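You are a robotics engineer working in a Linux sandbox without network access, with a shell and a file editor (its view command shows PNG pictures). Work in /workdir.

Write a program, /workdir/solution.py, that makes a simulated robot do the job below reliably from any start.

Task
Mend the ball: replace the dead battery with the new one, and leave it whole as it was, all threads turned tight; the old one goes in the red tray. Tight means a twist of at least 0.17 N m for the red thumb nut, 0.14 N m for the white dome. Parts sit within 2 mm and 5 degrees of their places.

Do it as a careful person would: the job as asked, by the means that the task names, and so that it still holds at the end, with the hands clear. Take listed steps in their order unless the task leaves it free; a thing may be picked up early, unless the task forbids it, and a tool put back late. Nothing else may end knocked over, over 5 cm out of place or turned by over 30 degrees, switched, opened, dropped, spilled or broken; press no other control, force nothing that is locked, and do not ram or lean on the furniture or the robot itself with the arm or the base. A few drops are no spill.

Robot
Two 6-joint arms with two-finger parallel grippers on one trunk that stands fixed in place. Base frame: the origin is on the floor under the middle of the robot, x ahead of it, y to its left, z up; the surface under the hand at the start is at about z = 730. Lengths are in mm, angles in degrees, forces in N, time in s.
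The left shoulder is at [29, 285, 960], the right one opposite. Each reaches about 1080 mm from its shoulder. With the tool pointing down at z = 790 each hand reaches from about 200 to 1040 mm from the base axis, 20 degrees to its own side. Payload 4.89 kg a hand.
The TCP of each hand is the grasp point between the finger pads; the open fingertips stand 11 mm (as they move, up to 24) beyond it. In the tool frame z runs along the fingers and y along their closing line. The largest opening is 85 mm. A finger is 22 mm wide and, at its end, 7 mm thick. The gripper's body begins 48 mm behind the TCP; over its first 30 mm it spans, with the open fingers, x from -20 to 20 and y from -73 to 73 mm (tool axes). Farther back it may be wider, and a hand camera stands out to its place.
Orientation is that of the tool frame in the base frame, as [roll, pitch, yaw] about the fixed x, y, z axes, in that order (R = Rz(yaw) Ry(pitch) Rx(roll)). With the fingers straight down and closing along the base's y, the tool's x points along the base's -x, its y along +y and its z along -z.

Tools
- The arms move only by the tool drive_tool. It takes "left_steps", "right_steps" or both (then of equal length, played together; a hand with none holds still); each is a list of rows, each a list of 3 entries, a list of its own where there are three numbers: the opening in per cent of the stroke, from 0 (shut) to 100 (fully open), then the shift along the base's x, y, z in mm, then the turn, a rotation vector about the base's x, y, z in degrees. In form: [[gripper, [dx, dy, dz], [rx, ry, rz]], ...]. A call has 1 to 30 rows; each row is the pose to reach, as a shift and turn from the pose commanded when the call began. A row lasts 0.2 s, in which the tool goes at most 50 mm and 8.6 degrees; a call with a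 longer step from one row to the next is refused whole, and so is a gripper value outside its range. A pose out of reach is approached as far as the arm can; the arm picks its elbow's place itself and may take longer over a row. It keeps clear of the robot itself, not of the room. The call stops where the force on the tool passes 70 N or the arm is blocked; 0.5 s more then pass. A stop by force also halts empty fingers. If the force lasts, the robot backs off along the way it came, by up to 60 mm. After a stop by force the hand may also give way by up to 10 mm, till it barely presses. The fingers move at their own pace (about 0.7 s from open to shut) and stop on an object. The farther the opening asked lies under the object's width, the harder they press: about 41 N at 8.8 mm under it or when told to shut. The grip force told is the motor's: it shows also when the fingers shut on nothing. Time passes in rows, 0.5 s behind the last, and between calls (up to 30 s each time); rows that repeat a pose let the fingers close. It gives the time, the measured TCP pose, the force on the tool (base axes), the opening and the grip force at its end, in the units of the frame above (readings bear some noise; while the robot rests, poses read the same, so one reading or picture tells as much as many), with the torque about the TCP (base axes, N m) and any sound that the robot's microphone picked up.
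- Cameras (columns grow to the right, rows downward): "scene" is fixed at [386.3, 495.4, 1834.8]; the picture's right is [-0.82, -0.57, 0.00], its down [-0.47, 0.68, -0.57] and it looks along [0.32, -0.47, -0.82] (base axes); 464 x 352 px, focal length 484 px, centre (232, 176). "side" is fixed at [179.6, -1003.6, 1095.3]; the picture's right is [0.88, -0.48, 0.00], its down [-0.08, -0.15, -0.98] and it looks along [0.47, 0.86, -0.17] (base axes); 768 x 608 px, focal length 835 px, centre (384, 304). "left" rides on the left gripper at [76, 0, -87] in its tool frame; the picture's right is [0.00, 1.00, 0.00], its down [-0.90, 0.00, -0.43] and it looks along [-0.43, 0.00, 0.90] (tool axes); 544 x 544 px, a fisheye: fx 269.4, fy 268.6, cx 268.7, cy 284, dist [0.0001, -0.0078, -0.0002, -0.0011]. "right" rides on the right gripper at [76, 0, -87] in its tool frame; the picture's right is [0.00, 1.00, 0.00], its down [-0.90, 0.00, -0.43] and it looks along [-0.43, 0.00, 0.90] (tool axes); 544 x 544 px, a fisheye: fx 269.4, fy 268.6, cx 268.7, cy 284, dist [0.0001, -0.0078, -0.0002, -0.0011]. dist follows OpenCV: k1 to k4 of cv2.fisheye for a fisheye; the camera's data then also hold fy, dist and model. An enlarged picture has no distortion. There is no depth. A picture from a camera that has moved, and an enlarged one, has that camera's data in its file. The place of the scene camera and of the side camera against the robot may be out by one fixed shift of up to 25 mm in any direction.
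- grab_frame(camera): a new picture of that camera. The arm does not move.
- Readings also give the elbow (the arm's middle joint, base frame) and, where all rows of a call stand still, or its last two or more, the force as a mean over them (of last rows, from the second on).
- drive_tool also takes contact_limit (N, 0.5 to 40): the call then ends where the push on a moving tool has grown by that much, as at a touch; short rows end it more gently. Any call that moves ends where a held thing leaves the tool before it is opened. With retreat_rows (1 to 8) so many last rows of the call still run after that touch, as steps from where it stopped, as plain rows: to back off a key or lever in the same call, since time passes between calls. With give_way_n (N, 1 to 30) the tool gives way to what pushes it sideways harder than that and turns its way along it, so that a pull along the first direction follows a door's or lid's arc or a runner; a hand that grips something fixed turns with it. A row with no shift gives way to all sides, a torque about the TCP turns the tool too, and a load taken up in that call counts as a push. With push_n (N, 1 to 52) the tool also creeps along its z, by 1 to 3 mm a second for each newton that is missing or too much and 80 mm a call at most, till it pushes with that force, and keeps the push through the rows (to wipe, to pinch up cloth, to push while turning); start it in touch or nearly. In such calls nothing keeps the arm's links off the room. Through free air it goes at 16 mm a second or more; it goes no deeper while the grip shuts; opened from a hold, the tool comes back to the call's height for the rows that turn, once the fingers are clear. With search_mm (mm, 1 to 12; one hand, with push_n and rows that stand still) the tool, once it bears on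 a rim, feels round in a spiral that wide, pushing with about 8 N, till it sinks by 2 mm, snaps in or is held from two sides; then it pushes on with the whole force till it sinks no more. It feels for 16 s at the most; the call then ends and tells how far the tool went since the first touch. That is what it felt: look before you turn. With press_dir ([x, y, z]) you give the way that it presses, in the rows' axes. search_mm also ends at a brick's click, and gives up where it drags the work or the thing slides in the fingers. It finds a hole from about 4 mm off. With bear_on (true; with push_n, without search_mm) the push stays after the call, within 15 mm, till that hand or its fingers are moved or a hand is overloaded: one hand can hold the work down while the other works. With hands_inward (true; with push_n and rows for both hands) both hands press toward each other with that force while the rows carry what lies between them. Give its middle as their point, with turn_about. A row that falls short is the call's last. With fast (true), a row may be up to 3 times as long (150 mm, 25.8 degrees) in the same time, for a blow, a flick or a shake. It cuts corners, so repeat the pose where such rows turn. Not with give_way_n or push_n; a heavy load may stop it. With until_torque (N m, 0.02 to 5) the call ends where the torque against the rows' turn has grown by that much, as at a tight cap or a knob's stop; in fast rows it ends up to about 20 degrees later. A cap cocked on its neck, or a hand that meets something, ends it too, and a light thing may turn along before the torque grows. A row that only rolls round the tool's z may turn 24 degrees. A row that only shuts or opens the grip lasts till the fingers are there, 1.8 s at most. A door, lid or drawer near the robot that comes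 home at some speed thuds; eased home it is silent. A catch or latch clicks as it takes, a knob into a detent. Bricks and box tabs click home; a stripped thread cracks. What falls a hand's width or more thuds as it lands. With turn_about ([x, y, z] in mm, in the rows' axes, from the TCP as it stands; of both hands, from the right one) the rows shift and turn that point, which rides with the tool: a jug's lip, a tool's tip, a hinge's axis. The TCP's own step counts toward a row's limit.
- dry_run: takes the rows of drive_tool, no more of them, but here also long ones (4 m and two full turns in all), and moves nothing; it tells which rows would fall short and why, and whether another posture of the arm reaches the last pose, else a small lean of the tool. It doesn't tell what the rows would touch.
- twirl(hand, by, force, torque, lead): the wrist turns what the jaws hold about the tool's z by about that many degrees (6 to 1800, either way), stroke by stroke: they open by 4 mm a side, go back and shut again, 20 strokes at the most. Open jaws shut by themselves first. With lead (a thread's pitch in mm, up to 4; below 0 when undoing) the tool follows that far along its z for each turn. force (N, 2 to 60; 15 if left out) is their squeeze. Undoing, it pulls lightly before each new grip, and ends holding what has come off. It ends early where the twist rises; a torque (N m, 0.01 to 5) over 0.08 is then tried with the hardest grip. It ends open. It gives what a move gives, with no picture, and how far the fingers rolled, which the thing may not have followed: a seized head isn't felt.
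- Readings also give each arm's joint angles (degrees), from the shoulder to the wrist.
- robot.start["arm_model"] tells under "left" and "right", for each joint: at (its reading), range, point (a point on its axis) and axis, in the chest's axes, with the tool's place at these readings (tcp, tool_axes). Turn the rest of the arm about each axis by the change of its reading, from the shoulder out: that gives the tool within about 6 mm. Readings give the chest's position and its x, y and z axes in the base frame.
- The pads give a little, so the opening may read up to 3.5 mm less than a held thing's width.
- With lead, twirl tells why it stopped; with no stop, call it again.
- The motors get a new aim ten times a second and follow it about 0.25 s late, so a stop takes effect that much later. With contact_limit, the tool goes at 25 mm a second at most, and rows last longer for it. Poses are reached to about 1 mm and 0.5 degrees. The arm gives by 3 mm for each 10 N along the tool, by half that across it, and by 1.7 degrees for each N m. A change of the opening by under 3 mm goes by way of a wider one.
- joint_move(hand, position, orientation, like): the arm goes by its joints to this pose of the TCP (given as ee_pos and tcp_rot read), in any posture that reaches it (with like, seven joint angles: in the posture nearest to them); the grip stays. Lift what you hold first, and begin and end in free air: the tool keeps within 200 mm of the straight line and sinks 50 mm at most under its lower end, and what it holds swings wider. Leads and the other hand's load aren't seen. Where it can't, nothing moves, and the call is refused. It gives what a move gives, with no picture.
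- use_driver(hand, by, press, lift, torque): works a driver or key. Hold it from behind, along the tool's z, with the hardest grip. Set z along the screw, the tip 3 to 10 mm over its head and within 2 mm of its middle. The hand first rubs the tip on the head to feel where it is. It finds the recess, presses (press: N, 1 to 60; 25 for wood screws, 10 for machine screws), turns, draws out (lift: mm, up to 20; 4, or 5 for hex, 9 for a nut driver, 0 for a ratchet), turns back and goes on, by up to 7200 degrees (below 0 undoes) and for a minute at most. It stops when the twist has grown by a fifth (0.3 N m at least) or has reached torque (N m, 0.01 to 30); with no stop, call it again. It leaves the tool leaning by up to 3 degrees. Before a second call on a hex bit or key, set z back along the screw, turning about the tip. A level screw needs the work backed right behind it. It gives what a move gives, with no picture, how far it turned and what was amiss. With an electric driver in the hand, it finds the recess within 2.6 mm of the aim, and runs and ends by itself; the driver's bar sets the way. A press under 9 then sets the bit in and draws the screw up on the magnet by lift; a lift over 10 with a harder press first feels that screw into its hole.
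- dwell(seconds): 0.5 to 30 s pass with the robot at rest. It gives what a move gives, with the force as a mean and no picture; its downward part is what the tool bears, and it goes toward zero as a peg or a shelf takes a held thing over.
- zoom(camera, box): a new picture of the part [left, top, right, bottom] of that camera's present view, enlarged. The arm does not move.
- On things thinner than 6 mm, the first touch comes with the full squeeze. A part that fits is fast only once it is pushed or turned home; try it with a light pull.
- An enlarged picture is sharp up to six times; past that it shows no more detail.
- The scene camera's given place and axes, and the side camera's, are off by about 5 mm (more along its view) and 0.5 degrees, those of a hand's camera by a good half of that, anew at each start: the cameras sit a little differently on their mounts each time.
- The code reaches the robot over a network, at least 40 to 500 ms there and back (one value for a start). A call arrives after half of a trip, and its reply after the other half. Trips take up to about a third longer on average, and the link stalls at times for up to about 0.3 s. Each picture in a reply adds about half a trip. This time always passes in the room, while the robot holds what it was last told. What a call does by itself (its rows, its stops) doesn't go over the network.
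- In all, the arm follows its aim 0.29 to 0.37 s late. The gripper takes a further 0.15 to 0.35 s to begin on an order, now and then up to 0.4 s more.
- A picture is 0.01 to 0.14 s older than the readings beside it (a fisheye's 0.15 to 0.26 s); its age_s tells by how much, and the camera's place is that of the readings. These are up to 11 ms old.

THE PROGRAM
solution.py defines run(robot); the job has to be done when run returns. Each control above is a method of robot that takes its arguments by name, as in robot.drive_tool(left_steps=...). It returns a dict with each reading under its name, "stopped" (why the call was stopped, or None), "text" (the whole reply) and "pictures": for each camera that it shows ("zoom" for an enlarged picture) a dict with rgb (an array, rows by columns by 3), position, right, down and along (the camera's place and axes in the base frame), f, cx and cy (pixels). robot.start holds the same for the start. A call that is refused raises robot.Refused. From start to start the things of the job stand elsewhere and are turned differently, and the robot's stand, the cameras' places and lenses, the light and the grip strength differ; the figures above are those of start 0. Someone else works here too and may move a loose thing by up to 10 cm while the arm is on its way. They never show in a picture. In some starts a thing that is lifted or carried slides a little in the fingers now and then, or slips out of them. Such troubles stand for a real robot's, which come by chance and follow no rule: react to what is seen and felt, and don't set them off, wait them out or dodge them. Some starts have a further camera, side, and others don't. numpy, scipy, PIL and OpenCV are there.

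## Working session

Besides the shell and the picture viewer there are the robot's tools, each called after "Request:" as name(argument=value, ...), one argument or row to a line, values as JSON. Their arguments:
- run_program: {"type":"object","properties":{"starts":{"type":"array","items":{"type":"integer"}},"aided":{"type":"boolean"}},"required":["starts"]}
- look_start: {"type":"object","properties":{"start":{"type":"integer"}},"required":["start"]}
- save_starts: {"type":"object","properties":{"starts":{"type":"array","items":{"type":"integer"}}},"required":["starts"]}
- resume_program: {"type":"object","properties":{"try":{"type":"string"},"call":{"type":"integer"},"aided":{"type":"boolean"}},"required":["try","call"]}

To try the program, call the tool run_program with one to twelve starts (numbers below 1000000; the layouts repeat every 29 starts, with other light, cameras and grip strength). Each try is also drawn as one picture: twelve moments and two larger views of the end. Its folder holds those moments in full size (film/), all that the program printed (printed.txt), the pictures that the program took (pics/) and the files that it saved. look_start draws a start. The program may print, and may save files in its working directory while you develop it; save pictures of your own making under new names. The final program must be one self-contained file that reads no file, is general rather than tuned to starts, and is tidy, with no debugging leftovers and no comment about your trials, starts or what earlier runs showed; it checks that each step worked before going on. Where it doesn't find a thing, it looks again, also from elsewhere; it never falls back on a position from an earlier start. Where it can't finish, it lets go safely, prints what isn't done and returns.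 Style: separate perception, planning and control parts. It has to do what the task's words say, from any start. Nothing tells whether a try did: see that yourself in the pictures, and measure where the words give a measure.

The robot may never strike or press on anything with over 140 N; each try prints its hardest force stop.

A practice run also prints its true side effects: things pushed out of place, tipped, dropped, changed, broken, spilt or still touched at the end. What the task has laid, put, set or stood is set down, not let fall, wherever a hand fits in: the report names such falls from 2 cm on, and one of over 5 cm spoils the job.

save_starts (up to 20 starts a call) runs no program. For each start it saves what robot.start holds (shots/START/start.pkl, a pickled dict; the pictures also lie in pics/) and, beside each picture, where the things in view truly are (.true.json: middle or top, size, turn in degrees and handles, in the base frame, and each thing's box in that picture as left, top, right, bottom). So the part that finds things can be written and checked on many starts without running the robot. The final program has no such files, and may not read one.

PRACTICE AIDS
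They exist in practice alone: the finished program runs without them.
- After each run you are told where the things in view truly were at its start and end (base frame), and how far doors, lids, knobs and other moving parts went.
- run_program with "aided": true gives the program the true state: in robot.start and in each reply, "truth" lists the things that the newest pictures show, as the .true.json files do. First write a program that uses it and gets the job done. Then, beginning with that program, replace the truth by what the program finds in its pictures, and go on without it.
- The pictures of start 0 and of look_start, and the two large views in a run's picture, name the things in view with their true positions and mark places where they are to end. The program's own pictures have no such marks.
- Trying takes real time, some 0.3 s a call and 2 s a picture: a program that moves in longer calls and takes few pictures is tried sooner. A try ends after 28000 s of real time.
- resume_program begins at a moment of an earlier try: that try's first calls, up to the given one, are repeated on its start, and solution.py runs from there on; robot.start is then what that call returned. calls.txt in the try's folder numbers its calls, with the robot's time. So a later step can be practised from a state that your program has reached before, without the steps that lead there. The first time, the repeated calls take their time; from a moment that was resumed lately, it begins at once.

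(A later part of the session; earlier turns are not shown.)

```bash
cd /workdir && cat src/e_control.py
```

```text
# ======================================================================================= control

ATTEMPTS = 16
FOUND, STILL_THERE = 0.55, 0.45         # the least quality of a match
SNUG = 0.3                              # N m: the twist at which twirling ends
TIGHTER = 0.06                          # N m: by how much the twist must pass the one asked for
LAST_TURN = np.linspace(0.5, 3.5, 30)   # the steps by which a thread is turned on after twirling
LOOSENING = (0.45, 0.6, 0.8)            # N m: the most twist for undoing a thread, attempt by attempt
HEAVIEST = 2                            # N: more than any part weighs, less than the ball does
WIGGLES = ((0, 0, 0), (0, 0, 0), (0.9, 0, 0), (-0.9, 0, 0), (0, 0.9, 0), (0, -0.9, 0), (0, 0, 2), (0, 0, -2))

Step = namedtuple('Step', 'name thing is_done act')


class Mishap(Exception):
    """A step went wrong in a way that another attempt may mend."""


class GiveUp(Exception):
    """The job can't be finished."""


class Hidden(GiveUp):
    """A thing is in none of the pictures, or lies under another."""


class Hand:
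    """Moves one hand, keeps track of what it holds and takes its camera's pictures."""

    def __init__(self, robot, side):
        self.robot, self.side, self.reading = robot, side, robot.start
        self.arm = Arm(robot.start, side)
        self.stance, self.opening = self.arm.stance(self.tool), WIDE_OPEN      # as commanded
        self.load, self.grip, self.load_width = None, None, 0       # what it holds, and that thing's place in it
        self.lens, self.cast = robot.start['pictures'][side], np.zeros(2)
        axes = Rotation.from_matrix(np.transpose([self.lens[name] for name in ('right', 'down', 'along')]))
        self.mount = np.linalg.inv(self.tool) @ pose(self.lens['position'], axes.as_matrix())

    def read(self, name):
        return self.reading[f'{self.side}_{name}']

    @property
    def tool(self):
        return pose(self.read('ee_pos'), turn('xyz', self.read('tcp_rot')))

    @property
    def width(self):
        return self.read('gripper_width')

    @property
    def load_place(self):
        return self.tool @ self.grip

    def picture(self, data):
        return Picture(data, self.tool, self.mount, self.width, self.cast)

    def look(self):
        return self.picture(self.robot.grab_frame(camera=self.side)['pictures'][self.side])

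    def zoom(self, place, radius):
        view = View(self.lens, self.tool, self.mount, self.width)
        half = np.clip(view.scale(middle(place)) * radius, 45, 250)
        centre = np.clip(view.project(middle(place)), half, view.size - half)
        box = [int(edge) for edge in np.r_[centre - half, centre + half]]
        return self.picture(self.robot.zoom(camera=self.side, box=box)['pictures']['zoom'])

    def follow(self, stances, step, **guard):
        """Drives through stances; True if the touch that it was to feel for ended the move."""
        rows = self.arm.rows([self.stance, *stances], step)
        rows += rows[-1:] * 2
        while rows:
            leg = list(itertools.takewhile(lambda row: np.abs(row - self.stance)[3:].sum() < 150, rows[:30]))
            if self.drive(leg, guard):
                return True
            rows = self.arm.rows([self.stance, *rows[len(leg):]], step)
        self.stance = 0.8 * self.stance + 0.2 * self.arm.stance(self.tool)
        return False

    def drive(self, leg, guard):
        start, back = self.stance, tool_at(self.stance)[:3, :3].T
        steps = [[min(100, 100 * self.opening / WIDE_OPEN), (row - start)[:3].tolist(),
                  Rotation.from_matrix(tool_at(row)[:3, :3] @ back).as_rotvec(degrees=True).tolist()] for row in leg]
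        self.reading = self.robot.drive_tool(**{f'{self.side}_steps': steps}, **guard)
        stop, self.stance = self.reading['stopped'], leg[-1]
        touched = bool(stop) and 'as much as was asked' in stop
        if touched:
            way = self.stance - start
            self.stance = start + way * ((middle(self.tool) - start[:3]) @ way[:3]) / max(way[:3] @ way[:3], 1e-6)
        elif stop or np.abs(self.arm.stance(self.tool) - self.stance).max() > 4:        # the arm didn't get there
            self.stance = self.arm.stance(self.tool)
        narrowed = self.width < max(self.load_width - 6, self.load_width / 2)
        if self.load and (narrowed or 'left the tool' in (stop or '')):
            lost, self.load = self.load, None
            raise Mishap(f'the {lost.name} slipped out')
        if stop and not touched:
            raise Mishap(stop)
        return touched

    def move(self, tool, step=10, **guard):
        return self.follow([self.arm.stance(tool)], step, **guard)

    def shift(self, way, step=10, **guard):
        return self.follow([self.stance + np.r_[way, 0, 0, 0]], step, **guard)

    def open_to(self, opening):
        self.opening = min(opening, WIDE_OPEN)
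        self.follow([self.stance], 10)

    def weigh(self):
        self.reading = self.robot.dwell(seconds=1)
        return -self.read('ft_force')[2]

    def has_width(self, width):
        """Whether the fingers have shut on something that wide; the pads give a little."""
        return abs(self.width - width + 1) <= 3.5

    def hold(self, thing, grip):
        self.load, self.grip, self.load_width = thing, grip, self.width

    def twirl(self, **options):
        """Turns what is between the fingers till the robot tells of a stop; gives that, or '' if none comes."""
        for _ in range(5):
            self.reading = self.robot.twirl(hand=self.side, **options)
            self.stance = self.arm.stance(self.tool)
            self.opening = 0 if self.read('grip_force') > 5 else self.width
            if self.reading['stopped']:
                break
        return self.reading['stopped'] or ''

    def twist(self):
        """The twist that the fingers keep up, clockwise seen from above."""
        twists = []
        for _ in range(3):
            self.reading = self.robot.dwell(seconds=0.5)
            twists.append(self.read('moment')[2])
        return np.mean(twists)

    def wring(self, enough):
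        """Grips hard and turns clockwise bit by bit, till enough twist stays; gives the greatest twist felt."""
        self.follow([np.r_[self.stance[:5], self.arm.bearing(self.stance[:3]) + LAST_TURN.sum() / 2]], 10)
        self.open_to(0)
        twists = []
        for angle in LAST_TURN:
            self.follow([self.stance - (0, 0, 0, 0, 0, angle)], 10)
            twists += [self.read('moment')[2], self.twist()]
            if twists[-1] > enough:
                break
        return max(twists)


class Worker:
    """Finds, takes and puts down things, with either hand."""

    def __init__(self, robot):
        self.hands = [Hand(robot, side) for side in ('left', 'right')]
        self.scene = None

    # ----- getting about

    def hand_for(self, *places):
        """The hand that works on the ball if it reaches all the places, else the one that reaches them best."""
        def slack(hand):
            return min(hand.arm.slack(middle(place) + 50 * UP) for place in places)

        return self.hands[0] if slack(self.hands[0]) > 0 else max(self.hands, key=slack)

    def travel(self, hand, stance, opening=None):
        """Takes a hand to a stance, over all that is in the way, once the other hand is out of it."""
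        for other in self.hands:
            if other is not hand and gap(other.stance, other.arm.rest) > 10 and stance is not hand.arm.rest:
                self.travel(other, other.arm.rest, WIDE_OPEN)
        body = hand_body(max(hand.width, opening or 0))
        if hand.load:
            body, heights = np.r_[body, apply(hand.grip, hand.load.bulk)], self.scene.obstacles(without=hand.load)
            hand.follow(self.scene.route(hand.stance, stance, body, 12, np.maximum(heights, 25), 12), 12)
            return
        route = self.scene.route(hand.stance, stance, body, 15, self.scene.headroom(), 30)
        if opening is not None and opening != hand.opening:
            hand.follow(route[:1], 20)
            hand.opening = opening
        hand.follow(route, 30)

    def retire(self):
        """Takes both hands clear of the work."""
        if self.scene:
            for hand in sorted(self.hands, key=lambda hand: -gap(hand.stance, hand.arm.rest)):
                self.travel(hand, hand.arm.rest, WIDE_OPEN)

    # ----- looking

    def overviews(self):
        """Pairs of wide pictures of the whole table, one from each hand, from ever more places."""
        for x, y in ((620, 170), (540, 250), (700, 200), (580, 210)):
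            pictures = []
            for hand in self.hands:
                hand.follow([np.array([x, y * hand.arm.sense, TABLE_Z + 350, 0, -30, 0])], 35)
                hand.cast = hand.cast + colour_cast(hand.look())
                pictures.append(hand.look())
            yield pictures

    def sketch(self, pictures):
        """Begins the scene from an overview."""
        dome = spot_ball(pictures)
        if dome is None:
            raise Mishap("the ball isn't to be seen from here")
        self.scene = Scene(raised(dome, -DOME.seat[2]))
        self.scene.places[DOME] = dome
        for hand, picture in zip(self.hands, pictures):
            self.scene.note(picture)
            hand.follow([hand.arm.rest], 35)
        for thing, picture in itertools.product((TRAY, NEW_BATTERY), pictures):
            for rough in filter(self.scene.is_near, sightings(thing, picture, self.scene.ball)):
                self.scene.places.setdefault(thing, rough)
        self.hands.sort(key=lambda hand: -hand.arm.slack(middle(dome)))

    def find_ball(self):
        for pictures in self.overviews():
            try:
                self.sketch(pictures)
                self.calibrate()
                return
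            except Mishap as mishap:
                print(f'Looking again: {mishap}.')
                self.retire()
        raise GiveUp('the ball is nowhere to be seen')

    def calibrate(self):
        """Finds how each camera sits on its hand, and just where the ball stands, from the dome's knob."""
        for hand in self.hands:
            knob, pictures = raised(self.scene.seat(DOME), 30), []
            for swing, back, height in ((115, 0, 50), (60, -40, 60), (0, 0, 110), (-60, 50, 50), (-115, 0, 50)):
                heading = hand.arm.bearing(middle(knob)) + swing
                self.travel(hand, self.scene.over(hand.arm, middle(knob), heading, back, height), WIDE_OPEN)
                pictures.append(hand.zoom(knob, 40))
                if abs(swing) > 90:
                    self.glance(hand)
            first = hand is self.hands[0]
            if first:
                self.feel_knob(hand, self.fit_knob(pictures, (10, 10, 3)).place)
            match = self.fit_knob(pictures, (5, 5, 0.1) if first else (0.3, 0.3, 0.1))
            hand.mount = hand.mount @ nudged(np.eye(4), match.mount_change)
            if first:
                self.scene.ball = raised(match.place, -DOME.seat[2])
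                self.scene.places[DOME] = match.place

    def fit_knob(self, pictures, spread):
        match = fit(KNOB, pictures, self.scene.seat(DOME), np.r_[spread, 0.01, 0.01, 0.01],
                    reaches=(12, 10, 7, 4, 2, 1.5), calibrate=True)
        if match.quality < STILL_THERE:
            raise Mishap("the dome's knob can't be made out")
        return match

    def feel_knob(self, hand, dome):
        """Takes the ball's height from a light touch of the shut fingers on the knob."""
        top = DOME.solid[:, 2].max() + fingertip(0)
        self.travel(hand, np.r_[middle(dome) + UP * (top + 10), 0, 0, hand.stance[5]], 0)
        if not hand.shift(-25 * UP, 0.8, contact_limit=2.5):
            raise Mishap("the dome's knob isn't where it was seen")
        self.scene.ball = pose(np.r_[dome[:2, 3], hand.tool[2, 3] - top - DOME.seat[2]])

    def glance(self, hand):
        if hand.load:
            self.scene.places[hand.load] = hand.load_place
        picture = hand.look()
        self.scene.note(picture)
        return picture

    def inspect(self, thing, rough, rank):
        """The thing's place, measured from two sides, or None if it isn't near the rough one."""
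        hand, pictures = self.hand_for(rough), []
        for stance in self.scene.views(hand.arm, thing, rough, rank):
            self.travel(hand, stance, WIDE_OPEN)
            pictures.append(hand.zoom(rough, 1.1 * thing.radius + 18))
        match = measure(thing, pictures, rough, self.scene.ball)
        return match.place if match.quality > FOUND else None

    def lookouts(self):
        """Wide pictures of the table, from ever more places."""
        yield self.glance(max(self.hands, key=lambda hand: gap(hand.stance, hand.arm.rest)))
        for ahead, left, swing in ((0, 0, 0), (-60, 150, 0), (-60, -150, 0), (0, 120, -90), (0, -120, 90),
                                   (-120, 0, 150), (20, 250, 0), (20, -250, 0)):
            target = middle(self.scene.ball) + (ahead, left, 0)
            hand = self.hand_for(pose(target))
            self.travel(hand, self.scene.over(hand.arm, target, swing, 0, 240), WIDE_OPEN)
            yield self.glance(hand)

    def locate(self, thing):
        """The thing's place: looks where it was last, then all over the table."""
        def candidates():
            if thing in self.scene.places:
                yield self.scene.places[thing]
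            for picture in self.lookouts():
                yield from list(filter(self.scene.is_near, sightings(thing, picture, self.scene.ball)))[:2]

        for rank, rough in enumerate(candidates()):
            self.scene.places[thing] = rough
            place = self.inspect(thing, rough, rank)
            if place is not None:
                self.scene.places[thing] = place
                return place
            del self.scene.places[thing]
        raise Hidden(f'the {thing.name} is nowhere to be seen')

    def confirm(self, hand, thing, place):
        """Whether one close picture shows a thing where it is believed to be."""
        match = fit(visible(thing, place, self.scene.ball), [hand.zoom(place, thing.radius + 18)], place, RESTING)
        return match.quality > STILL_THERE and gap(middle(match.place), middle(place)) < 5

    def gauge(self, hand):
        """Measures how the load sits between the fingers."""
        thing, place = hand.load, hand.load_place
        picture, spread = hand.zoom(place, thing.radius + 15), IN_HAND * (1, 1, 1, 1, thing.lean_shows, 1)
        match = fit(thing, [picture], place, spread, hand.tool[:3, :3])
        if match.quality < STILL_THERE:
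            raise Mishap(f'the {thing.name} has shifted in the fingers')
        hand.grip = np.linalg.inv(hand.tool) @ match.place

    # ----- taking and putting down

    def plan_grasp(self, hand, thing, place, goal=None):
        if self.scene.is_under_deck(thing, place):
            raise Hidden(f'the {thing.name} lies under the deck')
        grasp = self.scene.best_grasp(hand.arm, thing, place, goal)
        if hand.arm.tool_slack(grasp.tool) < 0 or tilt_of(grasp.tool) < 110:
            raise GiveUp(f'the {thing.name} lies so that no hand can take it')
        return grasp

    def enclose(self, hand, thing, place, grasp):
        """Brings the open fingers round a thing; on a plain grasp, sees on the way that it is still there."""
        def check():
            if not grasp.oddness and not self.confirm(hand, thing, place):
                self.back_out(hand, thing, grasp, f"the {thing.name} isn't where it was")

        self.travel(hand, hand.arm.stance(self.scene.approach(thing, grasp)), grasp.width + thing.grip_slack)
        check()
        if hand.move(grasp.tool, 3, contact_limit=6):
            self.back_out(hand, thing, grasp, f'the fingers met something on their way round the {thing.name}')
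        check()

    def back_out(self, hand, thing, grasp, reason):
        """Leaves a grasp that has failed, and shuns it from now on."""
        self.scene.failed_grasps.append(grasp.tool)
        hand.open_to(grasp.width + thing.grip_slack)
        hand.move(self.scene.approach(thing, grasp), 4)
        raise Mishap(reason)

    def lift(self, hand, thing, place, grasp):
        """Grips an enclosed thing and draws it off its place; puts it back if it is caught or brings the ball along."""
        hand.open_to(0)
        if not hand.has_width(grasp.width):
            self.back_out(hand, thing, grasp, f'the fingers missed the {thing.name}')
        hand.hold(thing, np.linalg.inv(grasp.tool) @ place)
        start, way = hand.stance, UP if self.scene.is_in_ball(place) else -grasp.tool[:3, 2]
        for share in (0.4, 0.6):
            if hand.shift(share * thing.entry * way, 3, contact_limit=12) or hand.weigh() > HEAVIEST:
                hand.follow([start], 1.5)
                self.let_go(hand)
                self.back_out(hand, thing, grasp, f'the {thing.name} is caught')

    def pick(self, hand, thing, place, grasp):
        self.enclose(hand, thing, place, grasp)
        self.lift(hand, thing, place, grasp)

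    def carry(self, hand, goals, height):
        """Holds the load so high over whichever of the goals suits the hand best, and gives that goal."""
        heights, to_tool = self.scene.obstacles(without=hand.load) + 2, np.linalg.inv(hand.grip)
        body = hand_body(hand.load_width + hand.load.grip_slack)
        goal = min(goals, key=lambda goal: hand.arm.strain(goal @ to_tool)
                   + self.scene.touching(goal @ to_tool, body, heights))
        self.travel(hand, hand.arm.stance(raised(goal, height) @ to_tool))
        return goal

    def lower(self, hand, goal, height):
        """Lowers the load from so high over its goal till it touches; gives how far over the goal that is."""
        self.gauge(hand)
        to_tool = np.linalg.inv(hand.grip)
        hand.move(raised(goal, height) @ to_tool, 4)
        hand.move(raised(goal, -8) @ to_tool, 1.2, contact_limit=4)
        return hand.load_place[2, 3] - goal[2, 3]

    def let_go(self, hand):
        thing, hand.load = hand.load, None
        self.scene.places[thing] = hand.load_place
        hand.open_to(hand.load_width + thing.grip_slack)

    def put_down(self, hand, places):
        if not places:
            raise GiveUp(f'there is no room for the {hand.load.name}')
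        self.lower(hand, self.carry(hand, places, 15), 12)
        self.let_go(hand)

    def park(self, hand, arms):
        """Sets the load down on a free part of the table that the arms reach."""
        self.glance(hand)
        self.put_down(hand, self.scene.parking(hand.load, hand.load_place, arms))

    def recover(self):
        """After a mishap: puts down whatever is still held, by feel alone."""
        for hand in self.hands:
            if hand.load:
                try:
                    self.glance(hand)
                    places = self.scene.parking(hand.load, hand.load_place, [hand.arm])
                    if places:
                        self.carry(hand, places, 35)
                    hand.shift((self.scene.table_z - hand.stance[2]) * UP, 1.5, contact_limit=4)
                    self.let_go(hand)
                except Mishap as mishap:
                    print(f'While putting down: {mishap}.')

    def set_upright(self, thing, place):
        """Rolls a fallen thing a quarter turn toward upright, or first moves it to where there is room for that."""
        hand, heights = max(self.hands, key=lambda hand: hand.arm.slack(middle(place))), self.scene.obstacles(thing)
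        roll = min(quarter_rolls(thing, place), key=lambda roll: self.scene.roll_effort(hand.arm, roll, heights))
        if not self.scene.lies_level(thing, place) or self.scene.roll_effort(hand.arm, roll, heights) > 5:
            self.pick(hand, thing, place, self.plan_grasp(hand, thing, place))
            self.glance(hand)
            self.put_down(hand, self.scene.rolling_places(thing, hand.load_place, hand.arm))
            return
        self.pick(hand, thing, place, Grasp(roll.before, roll.width))
        hand.follow([hand.arm.stance(raised(tool, 24)) for tool in (roll.before, roll.after)], 8)
        hand.move(raised(roll.after, 8), 4)
        hand.move(raised(roll.after, -4), 0.8, contact_limit=3)
        self.let_go(hand)

    def turn_over(self, place):
        """Rights the overturned dome: one hand holds it out by the rim, and the other takes it by the knob."""
        giver, taker = sorted(self.hands, key=lambda hand: -hand.arm.slack(middle(place)))
        self.pick(giver, DOME, place, self.plan_grasp(giver, DOME, place))
        try:
            self.travel(giver, self.scene.offering(giver.arm))
            self.take_over(taker, giver)
        finally:
            holder, other = (taker, giver) if taker.load else (giver, taker)
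            other.open_to(other.width + DOME.grip_slack)
            other.move(drawn_back(other.tool, 70), 6)
            other.follow([other.arm.rest], 20)
            self.travel(holder, holder.stance * NO_LEAN)
        self.park(taker, [taker.arm])

    def take_over(self, taker, giver):
        """Grips the knob of the dome that the other hand holds out."""
        place, taker.opening = giver.load_place, DOME.handle + DOME.grip_slack
        taker.move(drawn_back(receiving_grasp(taker.arm, place).tool, 60), 20)
        match = fit(DOME, [taker.zoom(place, DOME.radius + 25)], place, ANYHOW, reaches=FAR_REACHES)
        if match.quality < STILL_THERE:
            raise Mishap("the white dome isn't where it is held out")
        grasp = receiving_grasp(taker.arm, match.place)
        taker.move(drawn_back(grasp.tool, 28), 6)
        if taker.move(grasp.tool, 3, contact_limit=4):
            raise Mishap('the fingers met something on their way round the knob')
        taker.open_to(0)
        if not taker.has_width(grasp.width):
            raise Mishap('the fingers missed the knob')
        taker.hold(DOME, np.linalg.inv(grasp.tool) @ match.place)
        giver.load = None


class Job(Worker):
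    """The steps of the job, each tried till it is seen to be done."""

    def __init__(self, robot):
        super().__init__(robot)
        self.tightened, self.loosened = set(), Counter()
        self.removals = {thing: Step(f'take off the {thing.name}', thing, self.is_off, self.take_off)
                         for thing in (DOME, NUT, DECK)}
        self.fittings = {thing: Step(f'fit the {thing.name}', thing, self.is_fitted, self.put_in)
                         for thing in (NEW_BATTERY, DECK, NUT, DOME)}
        discard = Step('put the dead battery in the tray', DEAD_BATTERY, self.is_in_tray, self.put_in_tray)
        self.to_do = [*self.removals.values(), discard, *self.fittings.values(),
                      discard._replace(name='see that the dead battery lies in the tray')]

    def mend(self):
        self.survey()
        self.take_step()
        self.look_inside()
        while self.to_do:
            try:
                self.take_step()
            except Hidden:
                if self.to_do[0].thing is not NUT or not self.scene.has_deck_on:
                    raise
                print('The nut may lie under the deck, so that comes off.')
                refit = [] if self.fittings[DECK] in self.to_do else [self.fittings[DECK]]
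                self.to_do[:0] = [self.removals[DECK], self.removals[NUT], *refit]

    def survey(self):
        self.find_ball()
        for thing in (TRAY, NEW_BATTERY):
            self.locate(thing)

    def look_inside(self):
        """Finds how the open ball is turned, and so where its parts are."""
        self.scene.places[DECK] = self.scene.seat(DECK)
        self.scene.turn_ball_to(self.locate(DECK))
        self.scene.places.update({thing: self.scene.seat(thing) for thing in (NUT, DEAD_BATTERY)})

    def take_step(self):
        _, thing, is_done, act = self.to_do[0]
        for attempts_left in range(ATTEMPTS, -1, -1):
            try:
                place = self.locate(thing)
                if is_done(thing, place):
                    del self.to_do[0]
                    return
                if attempts_left and is_overturned(thing, place):
                    self.turn_over(place)
                elif attempts_left:
                    act(thing, place)
            except Mishap as mishap:
                print(f'Trying again: {mishap}.')
                self.recover()
        raise GiveUp(f'all attempts with the {thing.name} failed')

    # ----- what is seen to be done

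    def is_off(self, thing, place):
        return self.scene.lies_free(thing, place)

    def is_on_thread(self, thing, place):
        height = place[2, 3] - self.scene.seat(thing)[2, 3]
        return bool(thing.pitch) and self.scene.off_axis(place) < 3 and tilt_of(place) < 8 \
            and -2 < height < thing.travel + 2.5

    def is_seated(self, thing, place):
        error = np.linalg.inv(self.scene.seat(thing)) @ place
        return (np.abs(middle(error)) < (2, 2, 1.6)).all() and tilt_of(error) < 4 \
            and (thing.is_round or abs(yaw_of(error)) < 4)

    def is_fitted(self, thing, place):
        return self.is_seated(thing, place) and (not thing.pitch or thing in self.tightened)

    def is_in_tray(self, thing, place):
        if self.scene.is_in_ball(place):
            return False
        points = apply(np.linalg.inv(self.locate(TRAY)) @ place, thing.solid)
        inside = (np.abs(points) < TRAY.solid.max(axis=0))[:, :2].all()
        return inside and self.scene.lies_level(thing, place, TRAY_FLOOR)

    # ----- the steps

    def take_off(self, thing, place):
        if thing is DECK and self.is_seated(thing, place):
            self.scene.turn_ball_to(place)
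        hand = self.hand_for(place)
        grasp = self.plan_grasp(hand, thing, place)
        self.enclose(hand, thing, place, grasp)
        if self.is_on_thread(thing, place):
            torque = LOOSENING[min(self.loosened[thing], len(LOOSENING) - 1)]
            self.loosened[thing] += 1
            hand.twirl(by=-1440, force=30, lead=-thing.pitch, torque=torque)
        self.lift(hand, thing, place, grasp)
        self.park(hand, [hand.arm])

    def fetch(self, thing, place, goal):
        """Gives the hand that holds a thing squarely and reaches its goal; or moves the thing on, and gives None."""
        hand = self.hand_for(place, goal)
        direct = min(hand.arm.slack(middle(end) + 50 * UP) for end in (place, goal)) > 0
        hand = hand if direct else self.hand_for(place)
        grasp = self.plan_grasp(hand, thing, place, goal if direct else None)
        self.pick(hand, thing, place, grasp)
        if direct and not grasp.oddness:
            return hand
        self.park(hand, [hand.arm] if direct else [other.arm for other in self.hands])
        return None

    def put_in_tray(self, thing, place):
        tray = self.scene.places[TRAY]
        lying = turn('z', yaw_of(tray) - yaw_of(place)) @ levelled(thing, place)[:3, :3]
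        goal = resting_on(thing, pose(middle(tray), lying), self.scene.table_z + TRAY_FLOOR)
        hand = self.fetch(thing, place, goal)
        if hand:
            goal = self.carry(hand, spun(goal, (0, 180)), 40)
            if not self.confirm(hand, TRAY, tray):
                raise Mishap("the tray isn't where it was")
            self.lower(hand, goal, 12)
            self.let_go(hand)

    def put_in(self, thing, place):
        if thing in self.tightened:         # tight but not home: the thread is crossed
            self.tightened.remove(thing)
            self.take_off(thing, place)
        elif self.is_on_thread(thing, place):
            self.tighten(thing, place)
        elif tilt_of(place) > 45 and not thing.handle:
            self.set_upright(thing, place)
        else:
            self.insert(thing, place)

    def insert(self, thing, place):
        seat = raised(self.scene.seat(thing), thing.travel)
        hand = self.fetch(thing, place, seat)
        if hand:
            seat = self.carry(hand, spun(seat, ALL_ROUND if thing.is_round else (0,)), thing.entry + 6)
            for x, y, yaw in WIGGLES:
                if self.lower(hand, seat @ pose((x, y, 0), turn('z', yaw)), thing.entry) < 2:
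                    self.let_go(hand)
                    return
                hand.move(raised(seat, thing.entry) @ np.linalg.inv(hand.grip), 3)
            raise Mishap(f"the {thing.name} doesn't go in")

    def tighten(self, thing, place):
        hand = self.hand_for(place)
        place = pose(np.r_[self.scene.ball[:2, 3], place[2, 3]])
        grasp = self.plan_grasp(hand, thing, place)
        self.enclose(hand, thing, place, grasp)
        snug = 'torque asked for' in hand.twirl(by=1440, force=20, lead=thing.pitch, torque=SNUG)
        twist = hand.wring(thing.tight + TIGHTER) if snug else 0
        hand.open_to(grasp.width + thing.grip_slack)
        self.scene.places[thing] = self.scene.seat(thing)
        if twist < thing.tight + TIGHTER:
            raise Mishap(f"the {thing.name} didn't come tight")
        print(f'The {thing.name} is turned tight with {twist:.2f} N m.')
        self.tightened.add(thing)

    def finish(self):
        """Lets go of what is held and takes the hands clear."""
        self.recover()
        self.retire()


def run(robot):
    job = Job(robot)
    for part in (job.mend, job.finish):
        try:
            part()
        except Exception as trouble:        # whatever ends the work, the hands still let go and move clear
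            print(f'Stopped: {trouble}.')
    undone = dict.fromkeys(step.name for step in job.to_do)
    print(f"Not done: {', '.join(undone)}." if undone else 'The ball is mended.')
```

```bash
cd /workdir && ls runs/048_start155 runs/048_start155/film && cat dev/x_tip.py && cat dev/harness.py | head -150
```

```text
runs/048_start155:
calls.txt
dump.pkl
film
film.png
log.txt
pics
printed.txt
solution.py

runs/048_start155/film:
00_0s.png
01_17s.png
02_31s.png
03_55s.png
04_69s.png
05_89s.png
06_102s.png
07_116s.png
08_131s.png
09_198s.png
10_227s.png
11_255s.png

# ---- experiment: tip the dome over instead of parking it
class _T: done = False; collect = False; natural = False
_park0 = Worker.park
def _park1(s, hand, arms):
    if hand.load is not DOME or _T.done or _T.natural: return _park0(s, hand, arms)
    _T.done = True
    st = hand.robot.start
    rng = np.random.default_rng(int(abs(st['left_ee_pos'][0] * 1000 + st['left_ft_force'][0] * 77 + st['right_ft_force'][1] * 700)))
    s.glance(hand); sc = s.scene
    spots = sc.spots[np.isfinite(sc.roominess(DOME, [hand.arm]))]
    heights = ndimage.grey_dilation(sc.obstacles(without=DOME), 5); body = hand_body(70)
    for _ in range(5000):
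        rot = turn('yz', (76, rng.uniform(-180, 180))) @ DOWN
        place = pose(rotation=rot) @ hand.grip
        place = resting_on(DOME, pose(spots[rng.integers(len(spots))], place[:3, :3]), sc.table_z + 3)
        tool = place @ np.linalg.inv(hand.grip); away = tool @ pose(UP * -75)
        rest = middle(place) - 60 * rot[:, 2]
        if all(hand.arm.strain(t) < 100 and hand.arm.tool_slack(t) > 20 and sc.touching(t, body, heights) < 1 for t in (tool, away)) \
                and sc.at(ndimage.binary_erosion(sc.ground, iterations=10), rest) and abs(hand.arm.swing(tool)) > 55 and place[1, 3] < sc.ball[1, 3] + 260: break
    else: log('no place to tip'); return _park0(s, hand, arms)
    log('TIP at', middle(place) - middle(sc.ball), hand.arm.stance(tool))
    s.travel(hand, hand.arm.stance(raised(tool, 15))); hand.move(tool, 2, contact_limit=4)
    hand.load = None; hand.open_to(60); hand.move(away, 4); hand.shift(130 * UP)
    hand.follow([hand.stance * (1, 1, 1, 0, 0, 1)], 10)
    raise Mishap('tipped the dome')
Worker.park = _park1
_recover0 = Worker.recover
def _recover1(s):
    _recover0(s)
    if _T.collect and DOME in s.scene.places and len(s.to_do) == 9:
        _T.collect = False
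        del s.scene.places[DOME]
        for _ in s.lookouts(): pass
        log('TRUTH', _D.truth['white dome'])
        for rank, off in ((0, (8, -6, 0)), (3, (-12, 10, 0))):
            rough = pose(np.add(_D.truth['white dome']['centre'], off)); s.scene.places[DOME] = rough
            s.inspect(DOME, rough, rank)
        s.glance(s.hands[0])
        raise GiveUp('collected')
Worker.recover = _recover1


# ======================= DEV HARNESS (never part of the final file) =======================
import pickle, builtins, traceback, time as _time
np.set_printoptions(precision=1, suppress=True, linewidth=200)
_LOG = open('log.txt', 'w')
_NAMES = {'white dome': 'white dome', 'red thumb nut': 'red thumb nut', 'deck': 'electronics deck', 'dead battery': 'dead battery', 'new battery': 'new battery', 'red tray': 'red tray', 'knob': 'white dome'}
class _D: truth = {}; shots = []; n = 0; t = 0; tag = ''; job = None; events = []
def log(*a): builtins.print(f'[{_D.n} {_D.t:.0f}s]', *a, file=_LOG, flush=True)
def print(*a): log('PRINT', *a); builtins.print(*a)
class _Spy:
    def __init__(s, robot): s._r = robot; s.start = robot.start; s.Refused = robot.Refused; s._note(robot.start, 'start')
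    def _note(s, r, name):
        _D.t = r.get('t', _D.t)
        if r.get('stopped') and 'as much as was asked' not in r['stopped']: log('  STOP', name, r['stopped'][:160], [r.get(h.side + '_ee_pos') for h in (_D.job.hands if _D.job else []) if h.load])
        if name == 'twirl': log('  twirl', r.get('fingers rolled'))
        extra = [l for l in r['text'].split('\n') if 'heard' in l]
        if extra: log('  ', extra)
        held = [_NAMES[h.load.name] for h in (_D.job.hands if _D.job else []) if h.load]
        for t in r.get('truth') or []:
            o = _D.truth.get(t['name'])
            if o and t['name'] not in held and name != 'twirl' and 'centre' in t and 'centre' in o and (np.abs(np.subtract(o['centre'], t['centre'])).max() > 3 or abs(o['tilt'] - t['tilt']) > 3):
                log('  MOVED', t['name'], o['centre'], o['yaw'], '->', t['centre'], t['yaw'], t['tilt'])
            _D.truth[t['name']] = t
        return r
    def __getattr__(s, name):
        def call(**kw):
            _D.n += 1
            return s._note(getattr(s._r, name)(**kw), name)
        return call
def _err(thing, place):
    t = _D.truth.get(_NAMES[thing.name])
    if not t: return f'{middle(place)} yaw {yaw_of(place):.1f} tilt {tilt_of(place):.1f}'
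    return f"{middle(place)} err {middle(place) - t['centre']} yaw {0 if thing.is_round else wrap(yaw_of(place) - t['yaw']):.1f} tilt {tilt_of(place):.1f}/{t['tilt']}"
def _wrap(owner, name, after=None, before=None):
    f = owner[name] if isinstance(owner, dict) else getattr(owner, name)
    def g(*a, **k):
        old = _D.tag
        if before: _D.tag = before(*a, **k) or old
        try: r = f(*a, **k)
        finally: _D.tag = old
        if after: after(r, *a, **k)
        return r
    if isinstance(owner, dict): owner[name] = g
    else: setattr(owner, name, g)
def _keep(p, hand, data):
    d = {k: v for k, v in data.items() if k != 'rgb'}; d['png'] = cv2.imencode('.png', data['rgb'][..., ::-1])[1]
    sc = _D.job.scene
    _D.shots.append(dict(tag=_D.tag, side=hand.side, pic=d, call=_D.n, truth={k: v for k, v in _D.truth.items() if k in _NAMES.values() or k == 'ball robot'}, tool=hand.tool, mount=hand.mount.copy(), width=hand.width, cast=hand.cast,
                         ball=sc and sc.ball, places=sc and {k.name: v for k, v in sc.places.items()}, load=hand.load and (hand.load.name, hand.grip)))
    p.index = len(_D.shots) - 1
_fit0 = fit
def _fit(thing, pictures, guess, spread, *a, **k):
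    m = _fit0(thing, pictures, guess, spread, *a, **k)
    if _D.tag.split(' ')[0] in ('confirm', 'gauge', 'knob'):
        log('   ', _D.tag, [p.index for p in pictures], 'q %.2f' % m.quality, 'shift', middle(m.place) - middle(guess), _err(thing, m.place), '' if m.mount_change is None else m.mount_change)
        _D.events.append(dict(kind=_D.tag, thing=thing.name, pics=[p.index for p in pictures], guess=guess, place=m.place, q=m.quality))
    return m
fit = _fit
def _measured(m, thing, pictures, rough, z):
    log('    measure', thing.name, [p.index for p in pictures], 'q %.2f' % m.quality, 'rough off', middle(rough) - middle(m.place), _err(thing, m.place))
    _D.events.append(dict(kind='measure', thing=thing.name, pics=[p.index for p in pictures], guess=rough, place=m.place, q=m.quality))
_wrap(globals(), 'measure', _measured)
_wrap(Hand, 'picture', _keep)
_wrap(Worker, 'inspect', before=lambda s, t, r, k: 'inspect ' + t.name)
_wrap(Worker, 'confirm', before=lambda s, h, t, r: 'confirm ' + t.name)
_wrap(Worker, 'gauge', before=lambda s, h: 'gauge ' + h.load.name)
_wrap(Worker, 'glance', before=lambda s, h: 'glance')
_wrap(Worker, 'find_ball', before=lambda s: 'survey')
_wrap(Worker, 'sketch', after=lambda r, s, p: log('ball', middle(s.scene.ball), s.hands[0].side, [h.cast * 100 for h in s.hands]))
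_wrap(Worker, 'calibrate', before=lambda s: 'calib', after=lambda r, s: log('ball', middle(s.scene.ball)))
_wrap(Worker, 'fit_knob', before=lambda *a: 'knob')
_wrap(Worker, 'lower', after=lambda r, s, h, g, z: log('  lowered %.1f' % r, _err(h.load, h.load_place), 'F', h.read('ft_force'), 'stance', h.stance))
_wrap(Worker, 'plan_grasp', after=lambda g, s, h, t, p, *a: (g.oddness or tilt_of(g.tool) < 170) and log('  grasp odd %.0f width %.0f' % (g.oddness, g.width), h.arm.stance(g.tool), 'in ball frame', apply(np.linalg.inv(s.scene.ball), middle(p))))
_drive0 = Hand.drive
def _drive1(h, leg, guard):
    r = _drive0(h, leg, guard); off = np.abs(h.arm.stance(h.tool) - leg[-1])
    if not r and off.max() > 2.5: log('  SHORT', off, leg[-1])
    return r
Hand.drive = _drive1
_wrap(Hand, 'weigh', after=lambda r, h: log('  weight %.1f' % r))
_wrap(Worker, 'pick', after=lambda r, s, h, *a: log('  picked', h.side, h.width, h.stance))
for _n in ('take_off', 'put_in_tray', 'insert', 'tighten', 'set_upright'):
    if hasattr(Job, _n): _wrap(Job, _n, before=lambda s, t, p, _n=_n: log(_n, t.name))
_wrap(Worker, 'turn_over', before=lambda s, p: log('turn_over'), after=lambda r, s, p: log('  turned over'))
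_wrap(Worker, 'take_over', before=lambda s, t, g: log('  offered', g.side, g.width, g.stance, 'F', g.read('ft_force')) or 'gauge takeover', after=lambda r, s, t, g: log('  taken', t.width, t.stance, 'F', t.read('ft_force'), t.reading[g.side + '_ft_force']))
_wrap(Job, '__init__', after=lambda r, s, robot: setattr(_D, 'job', s))
def _traced(name):
    f = getattr(Job, name)
    def g(s):
        try: f(s)
        except (GiveUp, Mishap): raise
        except Exception: print(traceback.format_exc()); raise
    setattr(Job, name, g)
_traced('mend'); _traced('finish')
_run0 = run
def run(robot):
    try: _run0(_Spy(robot))
    except Exception: print(traceback.format_exc())
    finally:
        sc = _D.job.scene
        log('cpu %.0f' % _time.process_time(), 'pictures', len(_D.shots))
        pickle.dump(dict(shots=_D.shots, events=_D.events, scene=sc and dict(bare=sc.bare, ground=sc.ground, surroundings=sc.surroundings)), open('dump.pkl', 'wb'))
```

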